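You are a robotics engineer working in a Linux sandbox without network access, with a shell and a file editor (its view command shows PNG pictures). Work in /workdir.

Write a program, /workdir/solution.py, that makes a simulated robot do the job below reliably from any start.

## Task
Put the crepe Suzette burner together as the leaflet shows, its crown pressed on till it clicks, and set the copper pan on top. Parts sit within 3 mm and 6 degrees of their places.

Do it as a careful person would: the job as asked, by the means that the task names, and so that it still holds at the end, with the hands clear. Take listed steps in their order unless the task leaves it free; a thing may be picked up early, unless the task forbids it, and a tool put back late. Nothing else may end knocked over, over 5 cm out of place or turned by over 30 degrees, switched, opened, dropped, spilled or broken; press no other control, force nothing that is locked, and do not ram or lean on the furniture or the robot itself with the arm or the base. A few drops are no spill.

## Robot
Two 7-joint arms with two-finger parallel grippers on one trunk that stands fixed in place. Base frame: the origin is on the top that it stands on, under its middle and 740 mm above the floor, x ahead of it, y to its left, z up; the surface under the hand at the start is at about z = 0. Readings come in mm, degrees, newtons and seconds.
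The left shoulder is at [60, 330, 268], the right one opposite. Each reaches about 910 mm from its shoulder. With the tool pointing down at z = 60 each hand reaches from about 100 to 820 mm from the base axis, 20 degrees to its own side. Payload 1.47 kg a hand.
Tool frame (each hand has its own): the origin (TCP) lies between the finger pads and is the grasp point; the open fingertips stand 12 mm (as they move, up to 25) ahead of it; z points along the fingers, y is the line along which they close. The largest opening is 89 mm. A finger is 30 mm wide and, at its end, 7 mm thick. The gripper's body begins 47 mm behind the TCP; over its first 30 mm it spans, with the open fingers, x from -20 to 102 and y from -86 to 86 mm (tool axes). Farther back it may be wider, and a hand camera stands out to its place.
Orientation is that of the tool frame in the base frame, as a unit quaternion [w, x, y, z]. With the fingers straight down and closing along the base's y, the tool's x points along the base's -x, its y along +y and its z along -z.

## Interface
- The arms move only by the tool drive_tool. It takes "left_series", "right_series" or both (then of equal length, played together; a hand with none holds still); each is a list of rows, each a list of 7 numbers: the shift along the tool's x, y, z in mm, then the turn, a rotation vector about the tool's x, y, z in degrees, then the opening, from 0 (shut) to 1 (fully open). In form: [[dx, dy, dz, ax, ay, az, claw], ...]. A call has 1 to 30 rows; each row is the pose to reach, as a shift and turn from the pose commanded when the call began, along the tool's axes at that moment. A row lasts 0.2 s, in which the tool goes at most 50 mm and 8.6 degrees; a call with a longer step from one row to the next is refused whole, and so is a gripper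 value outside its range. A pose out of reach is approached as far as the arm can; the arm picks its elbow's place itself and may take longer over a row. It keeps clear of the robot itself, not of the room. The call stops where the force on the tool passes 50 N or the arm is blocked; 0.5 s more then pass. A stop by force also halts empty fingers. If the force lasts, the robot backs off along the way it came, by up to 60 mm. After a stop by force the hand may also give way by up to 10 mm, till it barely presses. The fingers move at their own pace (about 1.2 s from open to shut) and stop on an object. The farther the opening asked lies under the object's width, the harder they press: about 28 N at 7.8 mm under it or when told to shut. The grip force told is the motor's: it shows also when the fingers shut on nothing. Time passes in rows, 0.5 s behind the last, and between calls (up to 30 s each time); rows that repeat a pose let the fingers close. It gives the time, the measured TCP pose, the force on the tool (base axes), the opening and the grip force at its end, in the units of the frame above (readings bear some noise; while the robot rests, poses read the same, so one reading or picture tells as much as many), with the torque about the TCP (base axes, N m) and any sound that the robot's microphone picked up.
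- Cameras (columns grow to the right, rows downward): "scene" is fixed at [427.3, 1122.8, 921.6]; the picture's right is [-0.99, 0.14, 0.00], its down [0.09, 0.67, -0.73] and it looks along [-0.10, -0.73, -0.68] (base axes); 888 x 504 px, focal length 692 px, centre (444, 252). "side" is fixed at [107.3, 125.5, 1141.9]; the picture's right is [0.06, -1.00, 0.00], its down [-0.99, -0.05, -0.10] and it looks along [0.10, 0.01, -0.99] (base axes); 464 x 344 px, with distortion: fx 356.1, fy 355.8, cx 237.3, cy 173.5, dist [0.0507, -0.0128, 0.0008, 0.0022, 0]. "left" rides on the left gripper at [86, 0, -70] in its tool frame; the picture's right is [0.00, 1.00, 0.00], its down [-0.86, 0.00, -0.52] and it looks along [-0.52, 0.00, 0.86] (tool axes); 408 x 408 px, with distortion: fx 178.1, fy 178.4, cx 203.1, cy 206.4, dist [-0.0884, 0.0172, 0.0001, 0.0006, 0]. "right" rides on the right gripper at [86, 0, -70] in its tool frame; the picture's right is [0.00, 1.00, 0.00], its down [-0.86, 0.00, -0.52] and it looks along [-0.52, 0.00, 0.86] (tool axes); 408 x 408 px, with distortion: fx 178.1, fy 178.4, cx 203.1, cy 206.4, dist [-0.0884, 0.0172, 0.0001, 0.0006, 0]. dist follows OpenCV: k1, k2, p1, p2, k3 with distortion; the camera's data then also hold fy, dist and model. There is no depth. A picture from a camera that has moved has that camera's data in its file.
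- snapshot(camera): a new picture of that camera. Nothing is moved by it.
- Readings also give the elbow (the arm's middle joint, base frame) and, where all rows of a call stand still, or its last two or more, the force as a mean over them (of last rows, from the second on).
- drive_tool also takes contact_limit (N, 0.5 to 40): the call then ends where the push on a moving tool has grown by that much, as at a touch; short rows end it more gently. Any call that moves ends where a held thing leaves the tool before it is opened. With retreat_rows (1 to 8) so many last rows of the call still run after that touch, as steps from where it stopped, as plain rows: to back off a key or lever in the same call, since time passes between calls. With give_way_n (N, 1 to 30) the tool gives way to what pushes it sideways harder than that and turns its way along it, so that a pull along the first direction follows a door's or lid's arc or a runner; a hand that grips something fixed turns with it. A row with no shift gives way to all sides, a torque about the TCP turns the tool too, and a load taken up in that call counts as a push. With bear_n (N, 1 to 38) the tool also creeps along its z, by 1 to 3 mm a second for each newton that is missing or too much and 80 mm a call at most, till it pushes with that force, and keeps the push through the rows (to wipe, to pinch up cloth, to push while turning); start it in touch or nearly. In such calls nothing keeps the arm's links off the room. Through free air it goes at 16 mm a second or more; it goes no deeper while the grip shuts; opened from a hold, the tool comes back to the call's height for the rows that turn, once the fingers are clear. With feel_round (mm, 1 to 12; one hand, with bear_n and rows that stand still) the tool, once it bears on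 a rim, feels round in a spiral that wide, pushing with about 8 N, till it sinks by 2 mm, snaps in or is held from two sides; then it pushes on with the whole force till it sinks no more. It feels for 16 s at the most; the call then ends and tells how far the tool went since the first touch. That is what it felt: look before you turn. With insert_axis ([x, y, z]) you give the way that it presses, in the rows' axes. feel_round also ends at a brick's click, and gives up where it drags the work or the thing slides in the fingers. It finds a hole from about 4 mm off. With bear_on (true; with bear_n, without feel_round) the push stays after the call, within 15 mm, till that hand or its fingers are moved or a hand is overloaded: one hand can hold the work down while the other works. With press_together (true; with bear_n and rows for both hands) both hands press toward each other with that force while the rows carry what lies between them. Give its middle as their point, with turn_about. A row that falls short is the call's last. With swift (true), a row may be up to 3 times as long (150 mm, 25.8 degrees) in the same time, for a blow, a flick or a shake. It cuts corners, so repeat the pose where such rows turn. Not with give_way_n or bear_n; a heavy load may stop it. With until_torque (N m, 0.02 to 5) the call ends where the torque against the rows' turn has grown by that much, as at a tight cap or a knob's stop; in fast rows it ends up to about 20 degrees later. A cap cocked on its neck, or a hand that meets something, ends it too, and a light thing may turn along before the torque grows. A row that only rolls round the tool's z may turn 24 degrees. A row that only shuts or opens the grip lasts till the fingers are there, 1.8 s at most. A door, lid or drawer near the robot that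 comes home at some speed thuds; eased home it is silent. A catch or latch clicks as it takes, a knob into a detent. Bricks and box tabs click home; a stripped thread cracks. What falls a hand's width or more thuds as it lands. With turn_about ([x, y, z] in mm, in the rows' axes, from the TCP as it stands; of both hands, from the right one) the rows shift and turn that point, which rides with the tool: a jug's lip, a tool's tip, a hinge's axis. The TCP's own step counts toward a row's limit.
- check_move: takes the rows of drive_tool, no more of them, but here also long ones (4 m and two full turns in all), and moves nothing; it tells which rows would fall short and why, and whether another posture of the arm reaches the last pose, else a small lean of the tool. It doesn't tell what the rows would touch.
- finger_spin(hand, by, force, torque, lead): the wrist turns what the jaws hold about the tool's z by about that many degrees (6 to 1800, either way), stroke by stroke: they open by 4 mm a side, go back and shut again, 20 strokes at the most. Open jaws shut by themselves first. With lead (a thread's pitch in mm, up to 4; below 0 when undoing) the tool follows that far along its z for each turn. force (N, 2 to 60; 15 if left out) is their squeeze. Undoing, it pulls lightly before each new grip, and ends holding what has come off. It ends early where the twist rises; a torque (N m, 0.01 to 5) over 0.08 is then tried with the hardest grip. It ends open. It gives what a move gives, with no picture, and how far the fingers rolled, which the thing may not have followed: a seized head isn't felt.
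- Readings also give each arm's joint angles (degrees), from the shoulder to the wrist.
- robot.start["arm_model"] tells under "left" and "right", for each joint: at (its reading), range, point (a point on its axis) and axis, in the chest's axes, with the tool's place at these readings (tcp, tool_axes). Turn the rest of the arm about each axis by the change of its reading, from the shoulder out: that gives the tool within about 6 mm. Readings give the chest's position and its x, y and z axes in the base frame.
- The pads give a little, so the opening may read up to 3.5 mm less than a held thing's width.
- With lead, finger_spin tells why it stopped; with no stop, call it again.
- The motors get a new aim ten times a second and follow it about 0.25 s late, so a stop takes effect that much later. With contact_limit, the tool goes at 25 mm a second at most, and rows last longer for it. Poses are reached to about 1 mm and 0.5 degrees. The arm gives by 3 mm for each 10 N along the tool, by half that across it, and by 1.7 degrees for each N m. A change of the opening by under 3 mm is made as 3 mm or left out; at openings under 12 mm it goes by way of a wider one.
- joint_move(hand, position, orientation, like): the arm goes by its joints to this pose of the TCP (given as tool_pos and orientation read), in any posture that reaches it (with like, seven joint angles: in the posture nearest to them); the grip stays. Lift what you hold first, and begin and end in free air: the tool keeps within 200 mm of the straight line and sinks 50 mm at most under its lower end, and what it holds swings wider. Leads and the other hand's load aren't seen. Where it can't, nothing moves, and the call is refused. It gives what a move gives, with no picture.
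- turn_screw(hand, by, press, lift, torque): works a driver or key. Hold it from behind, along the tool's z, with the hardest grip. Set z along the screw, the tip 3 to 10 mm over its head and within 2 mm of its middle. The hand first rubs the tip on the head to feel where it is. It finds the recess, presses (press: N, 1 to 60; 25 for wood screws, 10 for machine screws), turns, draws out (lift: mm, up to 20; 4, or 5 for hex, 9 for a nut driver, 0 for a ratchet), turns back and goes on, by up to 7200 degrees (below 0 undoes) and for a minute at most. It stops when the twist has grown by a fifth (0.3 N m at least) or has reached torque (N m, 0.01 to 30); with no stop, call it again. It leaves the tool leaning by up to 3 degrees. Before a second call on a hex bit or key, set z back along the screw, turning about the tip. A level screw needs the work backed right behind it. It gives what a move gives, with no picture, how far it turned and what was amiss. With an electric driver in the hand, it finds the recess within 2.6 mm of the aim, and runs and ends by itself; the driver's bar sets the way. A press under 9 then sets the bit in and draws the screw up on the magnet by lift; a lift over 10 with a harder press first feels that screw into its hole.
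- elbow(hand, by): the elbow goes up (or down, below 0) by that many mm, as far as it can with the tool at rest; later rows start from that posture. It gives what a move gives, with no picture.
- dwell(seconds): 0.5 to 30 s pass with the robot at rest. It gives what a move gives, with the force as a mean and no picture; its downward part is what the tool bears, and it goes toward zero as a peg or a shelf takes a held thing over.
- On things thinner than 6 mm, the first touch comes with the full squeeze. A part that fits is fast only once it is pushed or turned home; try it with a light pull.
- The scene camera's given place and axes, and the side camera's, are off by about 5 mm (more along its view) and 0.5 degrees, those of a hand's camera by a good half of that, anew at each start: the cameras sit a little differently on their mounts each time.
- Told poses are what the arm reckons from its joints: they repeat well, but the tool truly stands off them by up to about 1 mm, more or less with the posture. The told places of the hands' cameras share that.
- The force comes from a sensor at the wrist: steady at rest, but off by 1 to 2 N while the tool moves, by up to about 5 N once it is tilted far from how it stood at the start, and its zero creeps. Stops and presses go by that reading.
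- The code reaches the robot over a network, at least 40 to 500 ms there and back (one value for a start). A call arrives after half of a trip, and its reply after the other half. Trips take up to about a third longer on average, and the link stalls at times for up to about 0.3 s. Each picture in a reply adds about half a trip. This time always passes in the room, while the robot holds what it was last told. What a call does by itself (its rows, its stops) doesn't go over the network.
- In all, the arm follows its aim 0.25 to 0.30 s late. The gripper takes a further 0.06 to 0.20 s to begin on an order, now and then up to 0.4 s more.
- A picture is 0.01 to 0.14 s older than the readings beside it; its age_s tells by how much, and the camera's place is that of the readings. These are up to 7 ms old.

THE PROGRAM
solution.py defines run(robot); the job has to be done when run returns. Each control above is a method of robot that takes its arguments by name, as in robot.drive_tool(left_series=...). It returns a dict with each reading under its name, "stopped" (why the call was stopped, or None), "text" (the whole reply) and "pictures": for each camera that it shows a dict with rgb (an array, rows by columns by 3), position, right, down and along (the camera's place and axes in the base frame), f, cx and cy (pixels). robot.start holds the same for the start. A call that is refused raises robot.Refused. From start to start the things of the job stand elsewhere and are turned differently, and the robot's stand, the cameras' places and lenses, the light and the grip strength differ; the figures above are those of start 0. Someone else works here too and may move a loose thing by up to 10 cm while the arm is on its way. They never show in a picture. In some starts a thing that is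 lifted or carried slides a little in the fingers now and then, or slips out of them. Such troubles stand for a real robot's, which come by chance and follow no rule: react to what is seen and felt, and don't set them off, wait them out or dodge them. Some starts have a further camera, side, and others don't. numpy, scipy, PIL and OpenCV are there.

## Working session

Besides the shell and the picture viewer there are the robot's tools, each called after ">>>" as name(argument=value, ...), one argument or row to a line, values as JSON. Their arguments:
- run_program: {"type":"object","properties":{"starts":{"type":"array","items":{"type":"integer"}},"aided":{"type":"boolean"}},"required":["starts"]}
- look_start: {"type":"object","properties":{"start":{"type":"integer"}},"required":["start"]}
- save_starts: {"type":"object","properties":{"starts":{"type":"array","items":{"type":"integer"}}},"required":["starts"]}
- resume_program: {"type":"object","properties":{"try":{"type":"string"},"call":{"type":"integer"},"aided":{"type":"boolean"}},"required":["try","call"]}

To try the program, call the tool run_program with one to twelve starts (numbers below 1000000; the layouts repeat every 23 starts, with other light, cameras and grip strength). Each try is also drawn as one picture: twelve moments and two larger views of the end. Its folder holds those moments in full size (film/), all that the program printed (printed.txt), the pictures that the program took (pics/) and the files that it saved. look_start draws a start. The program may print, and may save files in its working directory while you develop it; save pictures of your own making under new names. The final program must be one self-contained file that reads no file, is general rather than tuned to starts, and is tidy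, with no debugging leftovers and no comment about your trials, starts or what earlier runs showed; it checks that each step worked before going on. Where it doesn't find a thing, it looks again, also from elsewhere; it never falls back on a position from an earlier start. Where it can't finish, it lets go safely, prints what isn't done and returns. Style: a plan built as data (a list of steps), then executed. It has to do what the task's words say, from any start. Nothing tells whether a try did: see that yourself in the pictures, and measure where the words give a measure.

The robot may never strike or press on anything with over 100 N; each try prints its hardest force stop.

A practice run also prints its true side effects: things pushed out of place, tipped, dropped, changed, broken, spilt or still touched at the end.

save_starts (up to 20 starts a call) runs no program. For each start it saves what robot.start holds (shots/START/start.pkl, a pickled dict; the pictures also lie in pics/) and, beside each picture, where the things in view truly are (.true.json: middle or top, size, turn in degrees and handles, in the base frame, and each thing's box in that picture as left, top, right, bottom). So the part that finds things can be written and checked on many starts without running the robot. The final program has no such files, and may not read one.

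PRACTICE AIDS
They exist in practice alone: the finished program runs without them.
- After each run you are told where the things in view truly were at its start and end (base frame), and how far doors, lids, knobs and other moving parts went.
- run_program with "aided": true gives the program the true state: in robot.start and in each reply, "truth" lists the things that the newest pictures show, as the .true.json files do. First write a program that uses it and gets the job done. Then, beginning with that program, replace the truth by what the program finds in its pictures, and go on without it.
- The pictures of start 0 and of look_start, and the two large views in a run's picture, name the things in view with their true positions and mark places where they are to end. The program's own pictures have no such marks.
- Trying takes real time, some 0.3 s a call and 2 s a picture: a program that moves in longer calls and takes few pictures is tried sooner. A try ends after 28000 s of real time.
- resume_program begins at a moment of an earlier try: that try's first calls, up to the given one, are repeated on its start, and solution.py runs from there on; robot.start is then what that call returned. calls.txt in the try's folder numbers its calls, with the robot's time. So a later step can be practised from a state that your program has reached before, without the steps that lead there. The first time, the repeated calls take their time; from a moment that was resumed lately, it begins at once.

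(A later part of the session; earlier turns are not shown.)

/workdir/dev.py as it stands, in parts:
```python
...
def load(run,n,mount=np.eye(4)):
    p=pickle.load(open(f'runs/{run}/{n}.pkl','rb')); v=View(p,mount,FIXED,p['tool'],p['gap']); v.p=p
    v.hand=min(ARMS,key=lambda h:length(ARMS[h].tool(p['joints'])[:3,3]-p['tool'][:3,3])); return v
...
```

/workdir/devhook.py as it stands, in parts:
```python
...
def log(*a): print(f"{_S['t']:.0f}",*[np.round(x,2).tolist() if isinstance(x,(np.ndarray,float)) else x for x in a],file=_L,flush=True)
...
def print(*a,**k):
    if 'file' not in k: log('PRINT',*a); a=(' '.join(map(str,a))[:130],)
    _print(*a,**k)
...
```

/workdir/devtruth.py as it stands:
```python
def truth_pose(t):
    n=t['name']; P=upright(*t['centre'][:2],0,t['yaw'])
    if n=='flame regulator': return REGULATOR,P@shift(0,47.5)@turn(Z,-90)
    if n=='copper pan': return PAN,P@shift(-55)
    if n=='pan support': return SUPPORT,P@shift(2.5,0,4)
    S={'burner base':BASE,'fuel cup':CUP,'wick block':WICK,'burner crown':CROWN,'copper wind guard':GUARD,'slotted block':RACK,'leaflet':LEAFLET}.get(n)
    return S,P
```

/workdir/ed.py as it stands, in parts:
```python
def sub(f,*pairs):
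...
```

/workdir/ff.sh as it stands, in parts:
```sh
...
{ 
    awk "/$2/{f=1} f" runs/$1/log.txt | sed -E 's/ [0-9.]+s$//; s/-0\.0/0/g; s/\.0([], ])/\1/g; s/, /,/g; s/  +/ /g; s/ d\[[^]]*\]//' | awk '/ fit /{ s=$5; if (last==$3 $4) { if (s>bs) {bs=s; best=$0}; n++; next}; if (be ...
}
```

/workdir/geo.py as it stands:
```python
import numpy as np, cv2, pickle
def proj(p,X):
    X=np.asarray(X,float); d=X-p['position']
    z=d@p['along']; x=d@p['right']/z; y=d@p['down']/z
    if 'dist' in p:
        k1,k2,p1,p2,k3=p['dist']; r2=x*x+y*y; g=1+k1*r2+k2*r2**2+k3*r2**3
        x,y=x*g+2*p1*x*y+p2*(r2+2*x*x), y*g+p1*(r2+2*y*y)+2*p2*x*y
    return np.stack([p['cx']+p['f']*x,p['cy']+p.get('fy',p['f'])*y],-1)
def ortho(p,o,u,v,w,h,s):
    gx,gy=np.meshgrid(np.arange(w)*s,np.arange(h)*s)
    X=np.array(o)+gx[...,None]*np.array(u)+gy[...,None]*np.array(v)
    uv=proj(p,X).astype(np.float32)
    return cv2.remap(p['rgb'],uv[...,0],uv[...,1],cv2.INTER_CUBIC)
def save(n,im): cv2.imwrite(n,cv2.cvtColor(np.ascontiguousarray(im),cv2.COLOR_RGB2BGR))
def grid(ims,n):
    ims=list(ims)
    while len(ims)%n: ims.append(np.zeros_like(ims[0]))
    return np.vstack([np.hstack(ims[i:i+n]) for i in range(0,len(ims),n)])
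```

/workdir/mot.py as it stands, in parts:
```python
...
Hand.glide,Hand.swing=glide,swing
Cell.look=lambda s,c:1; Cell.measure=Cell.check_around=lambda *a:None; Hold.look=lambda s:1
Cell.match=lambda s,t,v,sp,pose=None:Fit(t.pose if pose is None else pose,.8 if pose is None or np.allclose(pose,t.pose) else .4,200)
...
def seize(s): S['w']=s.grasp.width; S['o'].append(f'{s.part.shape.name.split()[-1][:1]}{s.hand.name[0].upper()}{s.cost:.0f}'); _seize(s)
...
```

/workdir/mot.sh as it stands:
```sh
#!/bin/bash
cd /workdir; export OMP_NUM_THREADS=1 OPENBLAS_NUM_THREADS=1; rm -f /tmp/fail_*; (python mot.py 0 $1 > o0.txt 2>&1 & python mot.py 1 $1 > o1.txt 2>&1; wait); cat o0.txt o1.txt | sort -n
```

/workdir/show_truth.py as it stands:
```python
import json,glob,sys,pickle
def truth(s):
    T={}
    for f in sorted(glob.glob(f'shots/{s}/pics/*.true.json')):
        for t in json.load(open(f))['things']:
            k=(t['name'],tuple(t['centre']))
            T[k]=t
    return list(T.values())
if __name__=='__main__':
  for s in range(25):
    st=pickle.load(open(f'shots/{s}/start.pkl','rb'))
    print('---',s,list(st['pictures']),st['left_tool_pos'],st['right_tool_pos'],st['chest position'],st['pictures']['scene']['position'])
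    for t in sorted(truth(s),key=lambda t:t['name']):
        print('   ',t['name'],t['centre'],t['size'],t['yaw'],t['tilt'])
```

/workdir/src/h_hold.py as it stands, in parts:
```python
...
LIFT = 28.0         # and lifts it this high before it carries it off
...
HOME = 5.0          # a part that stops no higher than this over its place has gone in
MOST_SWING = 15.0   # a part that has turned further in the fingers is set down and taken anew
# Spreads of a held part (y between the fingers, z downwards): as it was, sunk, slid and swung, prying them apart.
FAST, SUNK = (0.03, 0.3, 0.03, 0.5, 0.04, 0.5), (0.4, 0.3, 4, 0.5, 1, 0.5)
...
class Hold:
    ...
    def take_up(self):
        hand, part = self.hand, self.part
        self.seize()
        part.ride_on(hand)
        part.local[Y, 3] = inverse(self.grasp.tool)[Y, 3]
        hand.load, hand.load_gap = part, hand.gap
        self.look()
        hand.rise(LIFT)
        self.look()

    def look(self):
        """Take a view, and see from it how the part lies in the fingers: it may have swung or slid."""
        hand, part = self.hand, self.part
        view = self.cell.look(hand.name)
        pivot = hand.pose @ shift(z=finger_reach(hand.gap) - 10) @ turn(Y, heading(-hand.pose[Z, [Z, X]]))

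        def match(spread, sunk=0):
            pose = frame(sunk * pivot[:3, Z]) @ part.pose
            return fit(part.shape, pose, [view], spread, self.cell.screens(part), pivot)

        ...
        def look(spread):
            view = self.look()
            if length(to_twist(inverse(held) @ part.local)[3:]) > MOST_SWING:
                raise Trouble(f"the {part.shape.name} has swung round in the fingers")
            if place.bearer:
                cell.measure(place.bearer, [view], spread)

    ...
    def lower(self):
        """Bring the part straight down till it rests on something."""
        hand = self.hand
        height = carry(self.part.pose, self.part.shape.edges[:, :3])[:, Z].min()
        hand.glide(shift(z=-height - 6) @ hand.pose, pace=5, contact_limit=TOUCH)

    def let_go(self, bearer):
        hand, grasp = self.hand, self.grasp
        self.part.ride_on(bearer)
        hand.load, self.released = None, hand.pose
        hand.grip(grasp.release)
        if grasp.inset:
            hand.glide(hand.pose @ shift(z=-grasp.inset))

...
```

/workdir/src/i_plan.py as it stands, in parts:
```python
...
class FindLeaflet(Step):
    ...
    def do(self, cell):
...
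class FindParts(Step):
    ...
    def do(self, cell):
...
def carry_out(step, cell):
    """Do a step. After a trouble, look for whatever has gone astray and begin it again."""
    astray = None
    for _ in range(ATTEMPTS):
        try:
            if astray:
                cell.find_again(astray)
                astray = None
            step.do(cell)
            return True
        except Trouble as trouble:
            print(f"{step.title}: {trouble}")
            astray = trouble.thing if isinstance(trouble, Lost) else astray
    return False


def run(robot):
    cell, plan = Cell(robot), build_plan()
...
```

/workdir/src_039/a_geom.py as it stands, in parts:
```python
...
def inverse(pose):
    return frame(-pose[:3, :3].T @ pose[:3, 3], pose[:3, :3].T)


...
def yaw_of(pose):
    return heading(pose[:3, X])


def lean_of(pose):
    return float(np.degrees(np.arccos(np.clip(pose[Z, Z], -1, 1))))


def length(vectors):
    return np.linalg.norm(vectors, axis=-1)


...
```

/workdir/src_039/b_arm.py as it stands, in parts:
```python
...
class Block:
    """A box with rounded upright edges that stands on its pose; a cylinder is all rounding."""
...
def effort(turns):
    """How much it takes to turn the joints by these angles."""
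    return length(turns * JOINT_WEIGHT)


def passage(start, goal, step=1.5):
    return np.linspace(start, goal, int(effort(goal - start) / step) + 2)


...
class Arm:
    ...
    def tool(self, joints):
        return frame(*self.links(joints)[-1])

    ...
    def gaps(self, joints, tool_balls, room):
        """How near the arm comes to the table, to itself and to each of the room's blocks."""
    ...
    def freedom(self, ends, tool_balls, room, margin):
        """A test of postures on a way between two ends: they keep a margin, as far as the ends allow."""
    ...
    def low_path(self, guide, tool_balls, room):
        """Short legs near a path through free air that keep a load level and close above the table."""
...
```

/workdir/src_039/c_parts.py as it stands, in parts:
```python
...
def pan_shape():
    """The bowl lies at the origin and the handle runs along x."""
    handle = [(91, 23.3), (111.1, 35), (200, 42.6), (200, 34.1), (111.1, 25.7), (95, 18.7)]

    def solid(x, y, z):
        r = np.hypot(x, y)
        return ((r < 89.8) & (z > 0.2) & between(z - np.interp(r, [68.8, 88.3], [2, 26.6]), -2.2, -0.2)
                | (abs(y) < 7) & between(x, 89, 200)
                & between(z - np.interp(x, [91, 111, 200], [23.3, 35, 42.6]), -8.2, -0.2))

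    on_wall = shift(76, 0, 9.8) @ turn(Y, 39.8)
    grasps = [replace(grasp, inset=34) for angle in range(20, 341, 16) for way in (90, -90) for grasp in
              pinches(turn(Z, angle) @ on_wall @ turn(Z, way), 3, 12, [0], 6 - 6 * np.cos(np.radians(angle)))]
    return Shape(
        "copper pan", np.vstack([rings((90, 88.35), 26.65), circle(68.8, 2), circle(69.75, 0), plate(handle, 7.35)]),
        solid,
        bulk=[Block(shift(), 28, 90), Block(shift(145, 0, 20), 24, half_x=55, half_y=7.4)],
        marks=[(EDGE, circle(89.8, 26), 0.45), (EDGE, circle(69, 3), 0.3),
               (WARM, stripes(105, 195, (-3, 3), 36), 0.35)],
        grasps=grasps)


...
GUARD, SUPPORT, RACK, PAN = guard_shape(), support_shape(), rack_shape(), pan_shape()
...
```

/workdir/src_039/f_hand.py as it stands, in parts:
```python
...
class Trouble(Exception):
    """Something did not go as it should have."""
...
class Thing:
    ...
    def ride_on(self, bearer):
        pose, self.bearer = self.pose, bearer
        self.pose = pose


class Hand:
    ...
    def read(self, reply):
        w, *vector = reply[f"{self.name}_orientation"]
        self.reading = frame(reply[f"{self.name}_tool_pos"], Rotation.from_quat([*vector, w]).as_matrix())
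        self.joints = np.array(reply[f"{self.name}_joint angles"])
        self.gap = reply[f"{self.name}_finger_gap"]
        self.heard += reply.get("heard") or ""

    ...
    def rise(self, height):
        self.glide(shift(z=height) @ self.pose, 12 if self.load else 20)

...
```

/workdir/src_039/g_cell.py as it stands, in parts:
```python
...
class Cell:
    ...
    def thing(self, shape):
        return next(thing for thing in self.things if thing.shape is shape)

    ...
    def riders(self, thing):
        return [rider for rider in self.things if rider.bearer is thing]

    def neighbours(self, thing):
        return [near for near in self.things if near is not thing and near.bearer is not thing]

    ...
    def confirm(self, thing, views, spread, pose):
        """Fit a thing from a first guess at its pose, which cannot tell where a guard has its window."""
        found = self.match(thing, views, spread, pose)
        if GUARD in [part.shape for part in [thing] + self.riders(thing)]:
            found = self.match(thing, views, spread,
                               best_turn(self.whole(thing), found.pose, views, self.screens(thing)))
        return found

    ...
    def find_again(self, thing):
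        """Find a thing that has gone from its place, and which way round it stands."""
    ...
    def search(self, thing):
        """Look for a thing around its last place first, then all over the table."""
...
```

```bash
cd /workdir; cat > sd.py <<'E'
import glob,re,sys
for d in sorted(glob.glob('runs/0[234][0-9]_*')):
    if int(d[5:8])<int(sys.argv[1]): continue
    try: L=open(d+'/log.txt').read().split('\n')
    except: continue
    step='';o=[];last=None;n=0
    for l in L+[' ===== end']:
        if ' ===== ' in l:
            if any('slid' in k for k in o): print(d[5:],step[:22],*o)
            step=l.split('===== ')[1];o=[]
        if '--- choice' in l: o.append('|g'+l.split('grasp ')[1].split()[0]);n=0;last=[0]*6
        m=re.search(r'held z (\S+) off \[(.*)\]',l)
        if m:
            n+=1;v=[float(x) for x in m[2].split(',')]
            if max(abs(a-b) for a,b in zip(v,last))>5: o.append(f'slid#{n}z{float(m[1]):.0f}{[round(x) for x in v]}'.replace(' ',''));last=v
        if 'left the tool' in l: o.append('FELL')
        if 'PRINT' in l: o.append('!'+l.split()[-1])
        if ' DONE ' in l: o.append('ok')
E
python sd.py 25 | cut -c1-230
```

```text
025_start19 lay the regulator on t |g3 slid#6z74[-4,0,0,0,8,0] slid#7z25[-6,0,15,0,-10,0] ok
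025_start21 set the crown over the |g0 slid#5z55[3,0,-1,0,-10,0] ok
026_start27 lay the regulator on t |g3 !moved |g28 slid#5z69[4,-2,0,-4,-8,2] !right |g43 slid#5z70[5,0,-1,1,-12,0] !right |g36 slid#5z69[4,0,0,0,-10,0] !right |g25 !regulator |g43 !was |g43 slid#5z70[3,0,-1,0,-8,-1] !right !away
026_start33 put the wick block in  |g0 !was |g0 slid#2z19[0,0,9,0,-1,0] ok
026_start33 set the crown over the |g1 !was |g0 slid#5z55[2,0,0,0,-10,0] ok
026_start33 set pan support 1 in i |g0 !place |g7 slid#4z102[-3,1,9,0,4,-1] ok
026_start33 set pan support 2 in i |g0 !was |g46 slid#2z24[-9,0,9,0,3,0] |g48 !support |g46 !was !was !was !was !was !away
026_start40 set the wind guard ove |g3 !was |g15 slid#3z105[-1,0,6,0,-1,-2] ok
027_start27 set the fuel cup in th |g1 slid#3z85[5,0,18,0,-1,1] ok
027_start27 set pan support 2 in i |g3 !was |g13 slid#2z21[8,0,19,0,0,0] ok
027_start33 set pan support 3 in i |g2 !was |g29 slid#1z3[-6,0,5,0,-1,0] slid#6z79[-8,-1,8,0,13,0] !in |g0 !was |g7 ok
027_start35 set pan support 1 in i |g3 !was !seen !seen !seen !seen !seen |g13 slid#3z127[0,0,6,0,0,0] ok
027_start37 set the fuel cup in th |g1 slid#4z36[2,0,7,0,-2,0] ok
032_start36 set pan support 1 in i |g34 FELL !was |g39 slid#6z83[-6,0,4,0,5,0] ok
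033_start41 set the crown over the |g0 slid#6z58[2,0,-5,0,-9,0] ok
033_start41 lay the regulator on t |g21 !was |g1 slid#3z104[2,0,1,1,-5,0] ok
033_start41 set pan support 3 in i |g14 slid#2z27[-1,0,5,0,1,0] ok
033_start42 lay the regulator on t |g3 slid#5z75[-4,0,0,0,8,0] slid#6z33[1,0,5,0,-4,0] ok
033_start47 set pan support 1 in i |g2 slid#5z109[2,1,-1,1,-5,0] ok
033_start57 put the wick block in  |g3 slid#5z28[3,0,7,0,-2,0] ok
033_start57 set the pan on top |g37 slid#1z-2[2,0,5,-1,-1,1] ok
035_start42 set the pan on top |g3 slid#8z117[2,-2,1,-2,-6,-1] slid#17z109[4,-3,2,-4,-12,-1] !in |g6 ok
037_start58 lay the regulator on t |g3 FELL !was |g3 slid#5z73[-3,0,0,0,6,0] slid#7z72[-6,0,0,0,12,0] ok
037_start59 set pan support 2 in i |g10 slid#3z126[3,0,0,0,-7,0] ok
037_start60 set the crown over the |g0 slid#5z53[2,0,-1,0,-5,0] ok
037_start60 set the pan on top |g28 slid#3z159[2,1,2,0,-6,-2] ok
037_start67 set the fuel cup in th |g1 !was |g3 slid#3z99[5,0,4,0,-4,1] ok
037_start67 set the crown over the |g0 slid#5z55[4,0,-1,0,-13,1] ok
037_start67 set pan support 2 in i |g3 slid#3z127[1,0,-1,0,-5,0] ok
037_start67 set pan support 3 in i |g3 slid#3z128[1,0,0,0,-5,0] ok
037_start67 set the pan on top |g33 slid#3z162[0,-2,3,-2,8,2] ok
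038_start60 set the pan on top |g28 slid#3z159[2,1,2,0,-6,-1] ok
039_start64 set the crown over the |g0 slid#5z54[2,0,-2,0,-5,0] ok
039_start66 set the wind guard ove |g5 slid#3z105[1,0,5,0,0,1] ok
039_start68 set the crown over the |g0 FELL !was |g0 slid#5z57[4,0,0,0,-13,0] ok
039_start68 set the wind guard ove |g40 slid#3z105[0,0,6,0,0,0] ok
039_start69 set pan support 1 in i |g3 slid#5z70[-9,0,8,-1,7,0] ok
039_start70 set pan support 2 in i |g3 slid#2z10[-6,0,27,0,-10,0] !right |g22 slid#3z115[-4,0,18,0,-7,0] !was |g44 !place |g29 FELL !was |g39 |g22 ok
039_start70 set pan support 3 in i |g0 slid#3z130[3,0,0,0,-6,0] ok
```

```bash
cd /workdir; sed -n 745,840p runs/039_start70/log.txt | grep -v "plain" | awk '!/ fit /||/ v\[[0-9]+, /' | sed -E 's/-0\.0/0/g; s/\.0([], ])/\1/g; s/, /,/g; s/  +/ /g' | cut -c1-150; sed -n 840,1206p runs/039_start70/log.txt | grep -v " fit " | cut -c1-120 | head -50
```

```text
598 held z 79.65 off [-6,0.2,26.6,0.1,-9.7,0.1]
600 drive r [-14.8,-221.6,158.8] F [0,0,-1] gap 7.8 
601 drive r [-14.6,-221.9,153.2] F [0,0,-1] gap 7.8 STOP stopped in row 4 (right hand): the force on the tool changed 
601 held z 73.89 off [-4.8,0.1,30.3,0.6,-10.1,0.3]
604 drive r [-14.6,-221.7,153.3] F [0,0,0] gap 20 
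605 drive r [-14.5,-222,198.7] F [0,0,0] gap 20 
607 drive r [-15.3,-221.3,248.4] F [0,0,0] gap 20 
607 fit support v[106,107] s0.29 e175 d[-2.4,-0.8,1.2,-1,-6.1,-0.7] err[-5.2 -12.7 z71.7/54 y-0.1 t6.2/55] 0.2s
607 fit support v[106,107] s0.48 e168 d[-25.4,-1.9,-0.5,-2.8,-12.3,-1.4] err[0.7 9.6 z70.0/54 y-0.5 t12.7/55] 0.2s
607 fit support v[106,107] s0.22 e140 d[0.6,0.1,0.3,0,0,-0.1] err[-5.2 -15.8 z70.8/54 y0.5 t0.0/55] 0.2s
607 MISFIT support [5.82,24.84,-0.51] err[0.7 9.6 z70.0/54 y-0.5 t12.7/55] err[-0.1 1.2 z0.5/0 y-0.4 t0.1/0]
607 PRINT set pan support 2 in its notch: the pan support does not sit right
607 --- choice right cost 12.15 grasp 22 tilt 15.0
610 drive r [-15.3,-221.4,248.3] F [0,0,0] gap 20 
612 joint r [0.2,-178.8,238.9] F [0,0,0] gap 23.3 q [88,-44,3,151,14,98,18] dq 2.54 
617 drive r [2.5,-181,173.2] F [0,0,0] gap 23.3 
617 fit support v[108,109] s0.43 e151 d[0.1,0.1,-0.1,0,0,0.2] err[0.7 8.4 z69.8/54 y-0.8 t12.6/55] 0.1s
620 drive r [0.6,-181,128.1] F [0,0,0] gap 23.3 
622 drive r [0.7,-181,128.1] F [1,0,0] gap 7.8 
622 held z 69.83 off [-0.4,0.4,0.1,0.3,-0.3,0.4]
624 drive r [0.3,-181.3,155.8] F [0,0,-1] gap 7.8 
624 held z 97.38 off [-0.4,0.8,0.1,0.3,-0.3,0.1]
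627 drive r [0.3,-180.5,239.1] F [0,0,-1] gap 7.8 
630 joint r [-12.8,-214.5,191.1] F [0,0,-1] gap 7.8 q [96,-65,9,166,14,92,25] dq 2.16 
630 held z 115.26 off [-4.4,0.4,18.3,0.5,-6.8,-0.3]
632 drive r [-10.5,-210.3,184.9] F [0,0,-2] gap 7.8 
632 held z 107.61 off [-4.4,0.4,18.3,0.4,-6.8,-0.4]
637 drive r [-11.5,-210.4,144.8] F [0,-1,-1] gap 7.8 STOP stopped in row 16 (right hand): the force on the tool change 
637 held z 67.59 off [-4.4,0.5,18.3,0.4,-6.8,-0.7]
639 drive r [-11.6,-210.2,145] F [0,0,0] gap 20 
642 drive r [-11.6,-211.2,190.6] F [0,0,0] gap 20 
644 drive r [-11.8,-210.7,240.8] F [0,0,0] gap 20 
644 fit support v[115,116] s0.29 e162 d[-8.2,-0.4,4,-0.2,-3,1.6] err[-73.2 -59.4 z74.7/70 y-117.8 t3.0/0] 0.1s
644 fit support v[115,116] s0.27 e158 d[13.4,-16.6,-13.3,19.1,27.7,-4.2] err[-95.2 -75.2 z57.4/70 y-118.9 t33.6/0] 0.1s
644 fit support v[115,116] s0.20 e138 d[-1.6,-0.2,-0.3,0,0,0.8] err[-75.1 -65.7 z70.4/70 y-118.6 t0.0/0] 0.1s
644 PRINT set pan support 2 in its notch: the pan support is not where it was
647 joint r [-3.4,-208,240.1] F [0,0,0] gap 20 q [94,-62,7,157,11,99,18] dq 1.57 
651 joint r [49.9,-145,239.6] F [0,0,0] gap 20 q [96,-64,-2,160,-2,84,-104] dq 0.6 
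651 cand base l0.57 [4.96,-161.02] err[0 1 z0.0/0 y113 t0.0/0]
651 fit base v[117,118] s0.50 e2438 d[0,0.6,0,-0.1,0,0] err[-0.4 1.5 z0.0/0 y113 t0.1/0] 0.9s
651 fit base v[117,118] s0.63 e2632 d[0.2,0.3,0,0,-0.1,-1.4] err[-0.1 1.4 z0/0 y-0.4 t0.1/0] 0.8s
684 joint r [263.2, -260.9, 293.9] F [-0.0, 0.0, -0.0] gap 20.0 q [21, -54, -1, 147, -1, 87, -52] dq 0.4  
686 joint r [202.3, -534.1, 342.6] F [0.0, 0.0, -0.0] gap 20.0 q [-54, -45, -1, 135, -1, 90, 1] dq 1.5  
690 joint l [395.8, 211.3, 271.2] F [0.0, -0.0, -1.0] gap 20.0 q [10, -27, 5, 136, 10, 67, 55] dq 0.88  
693 joint l [72.9, -104.0, 176.2] F [0.0, -0.0, -0.0] gap 20.0 q [72, -8, 11, 138, 20, 44, 109] dq 2.45  
696 joint l [49.4, -84.6, 175.9] F [0.0, -0.0, -1.0] gap 20.0 q [77, -15, 12, 145, 18, 38, 136] dq 3.96  
699 joint l [71.9, -104.3, 175.7] F [0.0, -0.0, -1.0] gap 20.0 q [77, -8, 6, 138, 19, 44, 110] dq 2.55  
699   plain 0
703 joint l [46.7, -113.2, 240.6] F [0.0, -0.0, -1.0] gap 20.0 q [81, -15, 7, 134, 13, 48, 141] dq 3.46  
706 joint l [162.7, -77.3, 301.4] F [0.0, 0.0, -1.0] gap 20.0 q [67, -13, -3, 121, 24, 73, 108] dq 1.75  
706 REFUSED joint_move left [80.0, -6.0, 3.0, 124.0, 16.0, 55.0, 114.0] it found no way there; nothing moved
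707 joint l [126.8, -111.1, 269.0] F [0.0, 0.0, -1.0] gap 20.0 q [70, -9, 3, 122, 21, 64, 110] dq 3.58  
707 REFUSED joint_move left [80.0, -6.0, 3.0, 124.0, 16.0, 55.0, 114.0] it found no way there; nothing moved
709 joint l [46.4, -113.4, 240.6] F [0.0, -0.0, -0.0] gap 20.0 q [81, -14, 7, 134, 13, 48, 140] dq 3.46  
709   cand support l0.43 [-137.5, -259.56] err[-71.8 106.3 z4.0/-7.0 y-33.0 t90.0/173]
713 joint l [101.7, -120.7, 299.7] F [0.0, -0.0, -1.0] gap 20.0 q [73, -11, 5, 120, 16, 65, 112] dq 2.32  
713   cand support l0.36 [74.88, -100.83] err[12.4 48.7 z0.0/70.0 y100.5 t0.0/0]
746 joint l [396.1, 230.8, 331.5] F [0.0, -0.0, -0.0] gap 20.0 q [8, -28, 3, 127, 8, 78, 56] dq 0.7  
748 joint l [201.8, 533.4, 342.5] F [0.0, -0.0, -0.0] gap 20.0 q [-54, -45, -1, 135, -1, 90, 1] dq 1.4  
751 joint r [235.7, -257.0, 292.5] F [-1.0, 0.0, -0.0] gap 20.0 q [10, -55, 4, 147, 8, 94, -71] dq 0.8  
753 joint r [23.4, -186.4, 239.6] F [-0.0, 0.0, -0.0] gap 20.0 q [72, -64, 9, 158, 17, 98, -144] dq 0.6  
757 joint r [-14.6, -111.4, 208.2] F [-0.0, 0.0, -0.0] gap 20.0 q [85, -62, 26, 163, 18, 71, -52] dq 0.28  
758 joint r [2.5, -173.8, 283.0] F [-0.0, 0.0, 0.0] gap 20.0 q [78, -73, 16, 153, 16, 97, -45] dq 0.1  
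763 joint r [-43.5, -182.2, 354.1] F [-0.0, 0.0, -1.0] gap 20.0 q [102, -80, 25, 147, 4, 91, 126] dq 18.27  
764 joint r [-61.2, -217.2, 240.1] F [-0.0, 1.0, -0.0] gap 20.0 q [100, -76, 22, 160, 21, 95, 108] dq 2.98  
764   cand support l0.54 [94.88, -120.83] err[32.4 28.7 z0.0/70.0 y1.5 t0.0/0]
768 joint r [-70.4, -223.5, 379.9] F [0.0, 0.0, -0.0] gap 20.0 q [83, -60, 15, 131, 23, 116, 120] dq 4.14  
770 joint r [-43.6, -165.1, 299.3] F [-0.0, 0.0, -0.0] gap 20.0 q [80, -66, 22, 147, 20, 97, 152] dq 3.71  
770   cand support l0.56 [92.88, -120.83] err[30.4 28.7 z0.0/70.0 y6.0 t0.0/0]
802 joint r [236.0, -212.7, 330.6] F [0.0, 1.0, -0.0] gap 20.0 q [12, -56, 11, 141, 10, 94, 75] dq 0.95  
805 joint r [202.2, -533.8, 342.6] F [0.0, 0.0, 0.0] gap 20.0 q [-54, -45, -1, 135, 0, 90, 0] dq 1.4  
807 joint l [301.4, 271.7, 341.3] F [0.0, -0.0, -0.0] gap 20.0 q [-2, -50, 9, 138, 8, 87, -10] dq 0.87  
809 joint l [104.7, 73.5, 330.3] F [0.0, -0.0, -0.0] gap 20.0 q [48, -55, 19, 141, 18, 85, -21] dq 0.25  
811 joint l [170.4, 94.2, 329.4] F [0.0, -0.0, -0.0] gap 20.0 q [46, -52, 11, 142, 11, 82, -12] dq 0.5  
813 joint l [311.4, 262.8, 330.2] F [1.0, -0.0, 0.0] gap 20.0 q [28, -51, -8, 142, -7, 81, 8] dq 1.41  
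815 joint l [284.5, 460.2, 329.7] F [1.0, -0.0, -0.0] gap 20.0 q [-3, -54, -16, 142, -15, 84, 17] dq 1.37  
818 joint l [202.7, 533.2, 342.6] F [0.0, -0.0, -0.0] gap 20.0 q [-53, -45, -1, 135, 0, 90, 1] dq 1.6  
820 joint r [301.8, -271.9, 341.5] F [0.0, 0.0, 0.0] gap 20.0 q [-2, -50, 9, 138, 8, 87, -10] dq 0.77  
822 joint r [104.1, -73.7, 329.4] F [-0.0, 0.0, -0.0] gap 20.0 q [48, -55, 19, 141, 18, 85, -21] dq 0.3  
823 joint r [170.0, -94.8, 329.8] F [-0.0, 0.0, -0.0] gap 20.0 q [46, -52, 11, 142, 11, 82, -12] dq 0.4  
825 joint r [310.8, -263.4, 329.7] F [0.0, 0.0, -0.0] gap 20.0 q [28, -52, -8, 142, -7, 81, 8] dq 1.41  
828 joint r [285.0, -459.9, 329.5] F [0.0, 0.0, 0.0] gap 20.0 q [-3, -54, -16, 141, -15, 84, 17] dq 1.27  
831 joint r [202.6, -533.1, 343.3] F [0.0, 0.0, -0.0] gap 20.0 q [-54, -45, -1, 135, 0, 90, 1] dq 1.5  
831   cand support l0.65 [-85.0, -392.5] err[-19.2 -26.7 z0.0/-7.0 y-1.5 t0.0/173]
840 joint r [-48.6, -363.5, 240.1] F [0.0, -0.0, -0.0] gap 20.0 q [-124, -70, -18, 158, -15, 106, 9] dq 2.11  
844 joint r [-77.5, -441.5, 240.2] F [0.0, 0.0, 0.0] gap 20.0 q [-129, -66, -8, 160, -7, 86, 128] dq 0.28  
844   cand support l0.72 [-71.6, -369.95] err[-5.9 -4.1 z0.0/-7.0 y-1.5 t0.0/173]
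852 joint r [-142.0, -373.2, 300.3] F [0.0, 0.0, 0.0] gap 20.0 q [-124, -72, -15, 153, -28, 93, -112] dq 4.34  
852   cand support l0.64 [-75.6, -377.95] err[-9.9 -12.1 z0.0/-7.0 y178.5 t0.0/173]
880 joint r [-93.8, -357.6, 139.9] F [0.0, 0.0, 0.0] gap 20.0 q [-128, -73, -48, 168, -33, 88, -119] dq 0.69  
884 joint r [-46.6, -349.2, 140.4] F [0.0, -0.0, -0.0] gap 20.0 q [-127, -78, -31, 174, -28, 98, 10] dq 0.38  
```

```bash
cd /workdir; cat ed.py; cat mkres.py; grep -n "" runs/039_start72/calls.txt | sed -n 1,3p; awk '$0 ~ /62[0-9]\./' runs/039_start72/calls.txt | head
```

```text
def sub(f,*pairs):
    p='/workdir/'+f if '.' in f else [k for k in __import__('glob').glob('/workdir/src/*.py') if k.split('/')[-1].startswith(f+'_')][0]
    s=open(p).read()
    for a,b in zip(pairs[::2],pairs[1::2]):
        if isinstance(a,tuple):
            i=s.index(a[0]); j=s.index(a[1],i) if a[1] else len(s); s=s[:i]+b+s[j:]
        else:
            assert s.count(a)==1,(s.count(a),a); s=s.replace(a,b)
    open(p,'w').write(s)
# mkres.py RUN N : harness that restores the cell from a saved view and goes on with the plan
import pickle,sys,glob,numpy as np
run,n=sys.argv[1],int(sys.argv[2]); p=pickle.load(open(f'runs/{run}/v{n}.pkl','rb')); M={}
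for k in range(1,n+1):
    q=pickle.load(open(f'runs/{run}/v{k}.pkl','rb'))
    if q['tool'] is not None and not np.allclose(q['mount'],np.eye(4)): M[q['camera']]=np.round(q['mount'],5).tolist()
st=pickle.load(open('shots/0/start.pkl','rb'))
AM={h:{k:np.asarray(v).tolist() for k,v in m.items()} for h,m in st['arm_model'].items()}
T=[(a,np.round(P,5).tolist(),b) for a,P,b in p['things']]
open('res.py','w').write(f'''
_AM={AM}; _M={M}; _T={T}
def _run(robot):
    robot.start=dict(robot.start,arm_model=_AM,pictures=dict(scene=0)); c=Cell(robot); SH={{s.name:s for s in (BASE,CUP,WICK,CROWN,REGULATOR,GUARD,SUPPORT,RACK,PAN,LEAFLET)}}
    c.things=[Thing(SH[a],np.array(P)) for a,P,b in _T]
    for t,(a,P,b) in zip(c.things,_T):
        if b and b!='hand': t.ride_on(c.thing(SH[b])); t.fitted=b=='burner base'
    for h in c.hands: h.mount=np.array(_M[h.name]) if h.name in _M else None; h.opening=h.gap
    plan=build_plan(); F=[i for i,s in enumerate(plan) if isinstance(s,Fitting)]
    loose=[t for t in c.things if t.shape is SUPPORT and not t.bearer]
    if loose: c.things=[t for t in c.things if t.shape is not SUPPORT or t.fitted or not t.bearer]
    for s in plan[F[sum(t.fitted for t in c.things)]:][:{sys.argv[3] if len(sys.argv)>3 else 1}]:
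        if not carry_out(s,c): break
''')
1:1 3.3 s joint_move
2:2 5.5 s joint_move
3:3 7.8 s joint_move
335 620.1 s drive_tool
336 620.2 s snapshot
337 621.9 s drive_tool
338 623.4 s drive_tool
339 623.5 s snapshot
340 625.0 s drive_tool
341 625.2 s snapshot
342 628.2 s drive_tool
785 1624.2 s joint_move
786 1625.5 s joint_move
```

```bash
cd /workdir; python - <<'E'
from ed import sub
sub('c','''    grasps = [replace(grasp, inset=34) for angle in range(20, 341, 16) for way in (90, -90) for grasp in
''','''    grasps = [replace(grasp, inset=34) for angle in 22.5 * np.arange(1, 16) for way in (90, -90) for grasp in
''')
sub('h','''MOST_SWING = 15.0   # a part that has turned further in the fingers is set down and taken anew
''','''MOST_SLIP = 12.0    # a part that slides further in the fingers as it is lifted is put back and taken anew
MOST_SWING = 15.0   # and so is one that turns further in them on its way
''',
'''        self.seize()
        part.ride_on(hand)
''','''        self.seize()
        bearer, pose = part.bearer, part.pose
        part.ride_on(hand)
''',
'''        hand.rise(LIFT)
        self.look()
''','''        hand.rise(LIFT)
        self.look()
        if length((part.local @ self.grasp.tool)[:3, 3]) > MOST_SLIP:
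            self.lower()
            self.let_go(bearer)
            part.pose = pose
            raise Trouble(f"the {part.shape.name} has slid in the fingers")
''')
sub('g','''        """Fit a thing from a first guess at its pose, which cannot tell where a guard has its window."""
        found = self.match(thing, views, spread, pose)
        if GUARD in [part.shape for part in [thing] + self.riders(thing)]:
''','''        """Fit a thing from a first guess at its pose, which may be wrong about a window or a handle."""
        found = self.match(thing, views, spread, pose)
        if any(part.shape in (GUARD, PAN) for part in [thing] + self.riders(thing)):
''')
sub('i','''            if astray:
                cell.find_again(astray)
                astray = None
            step.do(cell)
            return True
        except Trouble as trouble:
            print(f"{step.title}: {trouble}")
            astray = trouble.thing if isinstance(trouble, Lost) else astray
''','''            if astray:
                cell.find_again(astray)
                astray = None
            step.do(cell)
            return True
        except Trouble as trouble:
            print(f"{step.title}: {trouble}")
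            if isinstance(trouble, Lost):
                astray = trouble.thing
            elif astray and not cell.wanted(astray):
                astray = None
''')
sub('g','''    def neighbours(self, thing):''','''    def wanted(self, thing):
        """Whether the job needs this thing: it can do without an empty block."""
        return thing.shape is not RACK or bool(self.riders(thing))

    def neighbours(self, thing):''')
E
sed -i 's/^Cell.look=lambda s,c:1;/Cell.anchored=lambda s,t,v:v; Cell.look=lambda s,c:1;/' mot.py; (time ./mot.sh) 2>&1 | cut -c1-220
```

```text
0 cL6 bL4 cL3 rL2 gL3 sL7 sL4 sL6 pR7 | way4135 high0.36 lean3 x138 n88 none0 t0/28
1 cL6 bL9 cL6 rL2 gL1 sL6 sR7 sR4 pR4 | way4826 high0.39 lean8 x-35 n118 none0 t2/42
2 cL8 bL3 cL1 bL4 slide[-16.   0.] rL9 gL1 sL3 sL4 sL3 pL10 | way3432 high0.51 lean5 x40 n70 none0 t0/27
3 cR2 bL5 cL4 rR7 gR1 sL4 sL6 sL4 pL13 | way3735 high0.59 lean3 x143 n78 none0 t3/29
4 cL5 bL3 cL3 bL10 slide[44.  0.] rL8 gL1 sR4 sL6 sL3 pR5 | way3977 high0.38 lean2 x172 n88 none0 t0/27
5 cL3 bL3 cL1 rL6 gR5 sR3 sR5 sL3 pR6 | way4093 high0.35 lean2 x32 n90 none0 t2/30
6 cR4 bR2 cR6 rR3 gL1 sR3 sL19 sL23 sR3 pL5 | way4222 high0.33 lean4 x31 n99 none0 t1/34
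7 cL4 bL2 cL1 rL8 gL1 sL3 sL3 sL3 pL2 | way4474 high0.38 lean4 x115 n81 none0 t0/24
8 cL7 bL3 cL2 rL3 gL1 sL3 sR3 sL5 pR6 | way4500 high0.38 lean1 x-0 n91 none0 t1/27
9 cR7 bR3 cL9 bR4 slide[-22.   6.] rR1 gR5 sR3 sR4 sR4 pR5 | way5195 high0.32 lean1 x28 n99 none0 t0/30
10 cR2 bL5 cL3 rL2 gL1 sL3 sL4 sR5 pR3 | way3723 high0.37 lean2 x179 n78 none0 t0/25
11 cR3 bL6 cL1 rR5 gR1 sL3 sL3 sL4 pL9 | way3449 high0.51 lean4 x122 n75 none0 t0/25
12 cR3 bL5 cL3 rL9 gR1 sL6 sL5 sL4 pR12 | way4263 high0.42 lean3 x182 n95 none0 t0/28
13 cL6 bL2 cL6 rL1 gL0 sR6 sL7 sL6 pR6 | way5197 high0.38 lean6 x-22 n102 none0 t3/34
14 cL5 bL3 cL1 rL3 gL1 sL6 sL6 sL9 pL11 | way4290 high0.47 lean4 x108 n75 none0 t0/26
15 cR5 bR3 cL3 rL1 gR4 sL5 sL4 sL6 pR9 | way4374 high0.45 lean5 x16 n89 none0 t0/27
16 cL4 bL8 cL1 rL4 gL1 sL3 sL3 sL4 pR5 | way3292 high0.51 lean3 x184 n74 none0 t0/25
17 cR5 bL6 cL4 rR4 gL1 sL3 sL4 sL3 pL14 | way3697 high0.39 lean2 x143 n79 none0 t0/28
18 cL3 bL2 cL1 rL5 gR1 sL3 sR4 sL7 pR6 | way3596 high0.36 lean2 x69 n79 none0 t0/27
19 cL8^/ bL4 cL4 rL5 gL1 sL4 sL5 sL5 pR14 | way4424 high0.55 lean32 x114 n83 none0 t0/27
20 cL7 bL4 cL1 rL3 gL1 sL3 sL4 sL3 pR13 | way3320 high0.55 lean3 x136 n75 none0 t0/25
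21 cL6 bL3 cL1 rL4 gL1 sL5 sL5 sL6 pR15^/ | way4430 high0.53 lean55 x150 n83 none0 t1/27
22 cL5 bL3 cL2 rR3 gL1 sL4 sL3 sL4 pR8 | way3792 high0.47 lean3 x162 n82 none0 t0/26

real	5m25.396s
user	10m22.022s
sys	0m17.451s
```

```bash
cd /workdir; sed 's/^    r=_low(\*a); .*/    r=_low(*a); S["o"][-1]+="" if r else "^"; (r or builtins.print(np.round(a[1]), [ (a[0].tool(q)[:3,3].round(), round(yaw_of(a[0].tool(q)))) for q in a[1]])); return r/' mot.py > mot2.py; (python mot2.py 19, & python mot2.py 21, ; wait) 2>&1 | cut -c1-420
```

```text
[[ -19.    8.   64.  148.  -45.   63. -112.]
 [ -12.  -19.   57.  148.  -20.   65. -138.]
 [  -9.  -34.   47.  127.  -17.   69. -100.]
 [  37.  -37.  -15.  157.   58.   61.  -15.]
 [  49.  -30.   -8.  160.   50.   42.  -10.]] [(array([ 329., -220.,   57.]), -169), (array([ 329., -220.,  139.]), -169), (array([ 400., -137.,  357.]), 141), (array([282., -57., 274.]), 11), (array([258., -33., 189.]), 15)]
21 cL6 bL3 cL1 rL4 gL1 sL5 sL5 sL6 pR15^/ | way4430 high0.53 lean55 x150 n83 none0 t1/29
[[-14.  33.   2.  97.  -0.  65.   5.]
 [-15.  27.   3.  93.  -0.  76.   5.]
 [ -3.  17.   4. 104.   1.  74.   5.]
 [ -3. -26.  10.  91.  -4. 100.  46.]
 [ 51. -27.   8. 155.   6.  66.   6.]] [(array([575., 434.,  66.]), 17), (array([575., 434., 148.]), 17), (array([539., 314., 165.]), 5), (array([393., 295., 553.]), 42), (array([178., 118., 142.]), -48)]
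19 cL8^/ bL4 cL4 rL5 gL1 sL4 sL5 sL5 pR14 | way4424 high0.55 lean32 x114 n83 none0 t0/30
```

```bash
cd /workdir; sed 's/^    r=_low(\*a); .*/    r=_low(*a); S["o"][-1]+="" if r else "^"; S["k"]=S.get("k",0)+1; pickle.dump((a[0].side,np.array(a[1]),a[2],[vars(b) for b in a[3]],bool(r)),open(f"\/tmp\/low_{S["s"]}_{seed}_{S["k"]}.pkl","wb")); return r/' mot.py > mot2.py; sed -i 's/S\["s"\]}_{seed}_{S\["k"\]}/S['"'s'"']}_{seed}_{S['"'k'"']}/' mot2.py; rm -f /tmp/low_*; export OMP_NUM_THREADS=1 OPENBLAS_NUM_THREADS=1; (python mot2.py 19,21,3,17,20,12,14,6, 0 & python mot2.py 19,21,3,17,20,12,14,6, 1 ; wait) 2>&1 | cut -c1-220
```

```text
19 cL8^/ bL4 cL4 rL5 gL1 sL4 sL5 sL5 pR14 | way4387 high0.55 lean32 x114 n81 none0 t0/31
19 cL8^/ bL4 cL4 rL5 gL1 sL4 sL5 sL5 pR14 | way4424 high0.55 lean32 x114 n83 none0 t0/32
21 cL6 bL3 cL1 rL4 gL1 sL5 sL5 sL6 pR15^/ | way4430 high0.53 lean55 x150 n83 none0 t1/28
21 cL6 bL3 cL1 rL4 gL1 sL5 sL5 sL6 pR14^/ | way5174 high0.59 lean108 x151 n80 none0 t1/31
3 cR2 bL5 cL4 rR7 gR1 sL4 sL6 sL4 pL13/ | way4493 high0.60 lean36 x121 n86 none0 t2/30
3 cR2 bL5 cL4 rR7 gR1 sL4 sL6 sL4 pL13 | way3735 high0.59 lean3 x143 n78 none0 t3/32
17 cR5 bL6 cL4 rR4 gL1 sL3 sL4 sL3 pL14 | way3697 high0.39 lean2 x143 n79 none0 t0/26
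17 cR6 bL6 cL4 rR4 gL1 sL3 sL5 sL3 pL15 | way3724 high0.38 lean2 x140 n78 none0 t0/28
20 cL7 bL4 cL1 rL3 gL1 sL3 sL4 sL3 pR13 | way3320 high0.55 lean3 x136 n75 none0 t0/30
20 cL9 bL4 cL1 rL3 gL1 sL3 sL4 sL3 pR13 | way3314 high0.53 lean3 x135 n75 none0 t0/29
12 cR3 bL5 cL3 rL9 gR1 sL6 sL5 sL4 pR12 | way4263 high0.42 lean3 x182 n95 none0 t0/31
12 cR3 bL5 cL3 rL9 gR1 sL6 sL5 sL4 pR12 | way4549 high0.38 lean5 x179 n94 none0 t0/33
14 cL5 bL3 cL1 rL3 gL1 sL6 sL6 sL9 pL11 | way4290 high0.47 lean4 x108 n75 none0 t0/30
14 cL5 bL3 cL1 rL3 gL1 sL6 sL6 sL10 pL12 | way4398 high0.39 lean4 x104 n78 none0 t0/28
6 cR4 bR2 cR6 rR3 gL1 sR3 sL19 sL23 sR3 pL5 | way4222 high0.33 lean4 x31 n99 none0 t1/37
6 cR4 bR2 cR6 rR3 gL1 sR3 sL20 sL23 sR3 pL5 | way4260 high0.33 lean7 x18 n94 none0 t1/38
```

```bash
cd /workdir; cat > t11.py <<'E'
exec(open('dev.py').read())
from scipy.sparse.csgraph import connected_components
_ch=cheapest
def cheapest(nodes,costs,free):
    n,lab=connected_components(costs>0); arm=A; T=arm.tool(nodes); y=np.array([yaw_of(t) for t in T])
    print(' nodes',len(nodes),'comp',n,[(int((lab==lab[k]).sum())) for k in (0,1)],lab[0]==lab[1])
    r=_ch(nodes,costs,free); n,lab=connected_components(costs>0)
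    print(' after',lab[0]==lab[1],[(int((lab==lab[k]).sum()), np.histogram(y[lab==lab[k]],12,(-180,180))[0].tolist()) for k in (0,1)])
    return r
for f in sorted(glob.glob('/tmp/low_*')):
    side,guide,balls,room,ok=pickle.load(open(f,'rb'))
    if ok and not f.endswith('3_1_9.pkl'): continue
    A=ARMS['left' if side>0 else 'right']; room=[Block(**b) for b in room]; print(f,side,guide[[0,-1]].round())
    t=time.time(); r=A.low_path(list(guide),balls,room); print(time.time()-t)
    if r:
        e=A.tool(r[-1])
        for q in r: P=A.tool(q); print('  ',q.round(),P[:3,3].round(),round(yaw_of(P)),round(lean_of(P@inverse(e))))
E
python t11.py
```

```text
/tmp/low_19_0_1.pkl 1.0 [[-14.  33.   2.  97.  -0.  65.   5.]
 [ 51. -27.   8. 155.   6.  66.   6.]]
 nodes 867 comp 1 [867, 867] True
 after True [(867, [0, 0, 0, 8, 233, 248, 295, 80, 3, 0, 0, 0]), (867, [0, 0, 0, 8, 233, 248, 295, 80, 3, 0, 0, 0])]
5.5581278800964355
/tmp/low_19_1_1.pkl 1.0 [[-14.  32.   3.  98.   0.  64.   7.]
 [ 51. -26.   7. 155.   6.  66.   7.]]
 nodes 848 comp 2 [847, 847] True
 after True [(847, [0, 0, 0, 8, 212, 262, 265, 97, 3, 0, 0, 0]), (847, [0, 0, 0, 8, 212, 262, 265, 97, 3, 0, 0, 0])]
5.605905294418335
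/tmp/low_21_0_18.pkl -1.0 [[ -19.    8.   64.  148.  -45.   63. -112.]
 [  49.  -30.   -8.  160.   50.   42.  -10.]]
 nodes 306 comp 4 [302, 302] True
 after False [(1, [1, 0, 0, 0, 0, 0, 0, 0, 0, 0, 0, 0]), (301, [45, 0, 0, 0, 0, 2, 53, 30, 20, 43, 57, 51])]
2.5789711475372314
/tmp/low_21_1_18.pkl -1.0 [[   7.    5.   36.  148.  -42.   61. -115.]
 [  47.  -30.   -7.  160.   50.   43.  -10.]]
 nodes 434 comp 3 [432, 432] True
 after False [(2, [2, 0, 0, 0, 0, 0, 0, 0, 0, 0, 0, 0]), (430, [64, 0, 0, 0, 0, 0, 37, 37, 8, 20, 128, 136])]
4.9641993045806885
```

```bash
cd /workdir; python - <<'E'
from ed import sub
sub('b','CARRY_MARGIN = 20.0\n','CARRY_MARGINS = (20, 12, 6)\n',
('''        nodes = np.array([node for node in nodes if node is not None])
''',None),'''        nodes = np.array([node for node in nodes if node is not None])
        nodes = nodes[(self.tool(nodes)[:, Z, :3] @ end[Z, :3] > 0.98) | (np.arange(len(nodes)) < 2)]
        for margin in CARRY_MARGINS:
            free = self.freedom(nodes[:2], tool_balls, room, margin)
            stops = nodes[free(nodes)]
            places, efforts = self.tool(stops)[:, :3, 3], effort(stops[:, None] - stops)
            risks = np.maximum(places[:, Z] - on_table, 0) / 30
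            short = (length(places[:, None] - places) < 140) & (efforts < 35)
            way = cheapest(stops, short * (efforts + 5) * (1 + np.add.outer(risks, risks)), free)
            if way:
                return way
        return None
''')
E
cat > t11.py <<'E'
exec(open('dev.py').read())
_ch=cheapest
def cheapest(*a): global N; N+=1; return _ch(*a)
for f in sorted(glob.glob('/tmp/low_*'))[int(sys.argv[1])::2]:
    side,guide,balls,room,ok=pickle.load(open(f,'rb')); N=0
    A=ARMS['left' if side>0 else 'right']; room=[Block(**b) for b in room]
    t=time.time(); r=A.low_path(list(guide),balls,room); t=time.time()-t
    if N>1 or t>3:
        print(f,ok,N,bool(r),round(t,1))
        if r:
            e=A.tool(r[-1]); print('   ',*[(A.tool(q)[:3,3].round().astype(int).tolist(),round(yaw_of(A.tool(q))),round(lean_of(A.tool(q)@inverse(e)))) for q in r])
E
export OMP_NUM_THREADS=1 OPENBLAS_NUM_THREADS=1; python t11.py 0 & python t11.py 1; wait
```

```text
/tmp/low_17_1_35.pkl True 1 True 3.1
    ([355, 497, 81], 59, 0) ([359, 454, 95], 46, 0) ([333, 323, 65], 45, 0) ([341, 243, 170], 39, 0) ([313, 126, 215], 31, 0) ([302, 120, 179], 20, 0)
/tmp/low_19_0_1.pkl False 3 True 11.1
    ([575, 434, 66], 17, 0) ([549, 401, 56], 12, 0) ([490, 291, 56], 3, 0) ([384, 218, 56], 8, 0) ([303, 214, 56], -23, 0) ([235, 155, 86], -49, 0) ([178, 118, 142], -48, 0)
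/tmp/low_21_0_18.pkl False 3 True 7.8
    ([329, -220, 56], -169, 0) ([328, -226, 47], -175, 0) ([380, -207, 47], 155, 0) ([329, -140, 152], 107, 0) ([335, -73, 197], 54, 0) ([312, -71, 197], 31, 0) ([284, -56, 197], 15, 0) ([258, -33, 188], 15, 0)
/tmp/low_12_1_50.pkl True 1 True 3.2
    ([414, 153, 113], 7, 0) ([414, 32, 103], 95, 0) ([332, 77, 168], 106, 0) ([236, 120, 253], -163, 0) ([247, 135, 196], -169, 0)
/tmp/low_19_1_1.pkl False 3 True 11.2
    ([571, 429, 66], 18, 0) ([548, 328, 56], 15, 0) ([442, 241, 56], 26, 0) ([319, 189, 56], -29, 0) ([201, 143, 86], -36, 0) ([177, 115, 142], -47, 0)
/tmp/low_21_1_18.pkl False 3 True 12.8
    ([332, -220, 56], -169, 0) ([348, -194, 47], -174, 0) ([345, -149, 47], 129, 0) ([375, -149, 152], 54, 0) ([253, -120, 197], 50, 0) ([278, -60, 197], 11, 0) ([257, -35, 188], 15, 0)
/tmp/low_3_1_27.pkl True 3 False 2.9
```

```bash
cd /workdir; cat > t12.py <<'E'
exec(open('dev.py').read())
for f in ['19_0_1','21_0_18','3_1_27']:
    side,guide,balls,room,ok=pickle.load(open(f'/tmp/low_{f}.pkl','rb'))
    A=ARMS['left' if side>0 else 'right']; room=[Block(**b) for b in room]
    r=A.low_path(list(guide),balls,room) or list(guide); print(f,len(room))
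    for a,b in zip(r,r[1:]):
        g=A.gaps(passage(a,b),balls,room).min(0); i=np.argsort(g)[:3]; print('  ',a.round(),A.tool(a)[:3,3].round(),round(yaw_of(A.tool(a))),dict(zip(i.tolist(),g[i].round().tolist())))
    print('  ',b.round(),A.tool(b)[:3,3].round(),round(yaw_of(A.tool(b))))
E
python t12.py
```

```text
19_0_1 68
   [-14.  33.   2.  97.  -0.  65.   5.] [575. 434.  66.] 17 {30: 8.0, 0: 33.0, 29: 39.0}
   [-10.  29.   2. 106.  -0.  60.   3.] [549. 401.  56.] 12 {30: 8.0, 31: 28.0, 36: 31.0}
   [ -1.  19.   6. 122.   0.  54.   7.] [490. 291.  56.] 3 {30: 8.0, 32: 14.0, 28: 18.0}
   [ 10.   4.   6. 142.   8.  47.  18.] [384. 218.  56.] 8 {32: 12.0, 31: 13.0, 34: 27.0}
   [ 30.  -7.  -4. 156.  -0.  47.   2.] [303. 214.  56.] -23 {14: 14.0, 15: 16.0, 16: 18.0}
   [ 43. -17.   3. 159.   0.  54.  -4.] [235. 155.  86.] -49 {16: 18.0, 15: 21.0, 17: 24.0}
   [ 51. -27.   8. 155.   6.  66.   6.] [178. 118. 142.] -48
21_0_18 67
   [ -19.    8.   64.  148.  -45.   63. -112.] [ 329. -220.   56.] -169 {29: 8.0, 0: 33.0, 28: 67.0}
   [ -14.   12.   56.  146.  -45.   65. -108.] [ 328. -226.   47.] -175 {29: 8.0, 27: 10.0, 0: 32.0}
   [  2.  25.  33. 124. -32.  76. -99.] [ 380. -207.   47.] 155 {29: 8.0, 27: 10.0, 0: 33.0}
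   [ 13.  12.  17. 118.   6.  90. -78.] [ 329. -140.  152.] 107 {35: 14.0, 1: 20.0, 25: 37.0}
   [ 27.  -1.  -4. 128.  34.  79. -45.] [335. -73. 197.] 54 {31: 48.0, 35: 50.0, 33: 51.0}
   [ 38. -16. -13. 145.  41.  63. -29.] [312. -71. 197.] 31 {33: 48.0, 31: 49.0, 35: 51.0}
   [ 46. -29. -13. 157.  45.  47. -12.] [284. -56. 197.] 15 {35: 41.0, 33: 42.0, 31: 43.0}
   [ 49. -30.  -8. 160.  50.  42. -10.] [258. -33. 188.] 15
3_1_27 67
   [ 79.  35. -23. 110. -65.  14.  13.] [ 411. -193.   56.] -110 {0: 43.0, 29: 68.0, 37: 94.0}
   [ 82.  25. -25. 113. -50.  20.  -4.] [ 411. -193.  138.] -110 {28: 42.0, 27: 56.0, 29: 56.0}
   [ 67. -18. -21. 113. -42.  68.  10.] [487.  98. 418.] -52 {28: 37.0, 27: 62.0, 33: 69.0}
   [ 27. -19. -16. 122.  -1.  82.  70.] [413. 261. 302.] 58 {28: 31.0, 33: 69.0, 25: 86.0}
   [ 57. -31. -38. 104. -17.  44.  52.] [570. 275. 607.] 48 {28: 31.0, 1: 58.0, 25: 65.0}
   [-23. -27. -30. 147.  45.  88. 133.] [344. 403. 286.] -157 {1: 19.0, 35: 41.0, 33: 43.0}
   [-23. -34. -16. 157.  21.  83. 133.] [262. 355. 188.] 175
```

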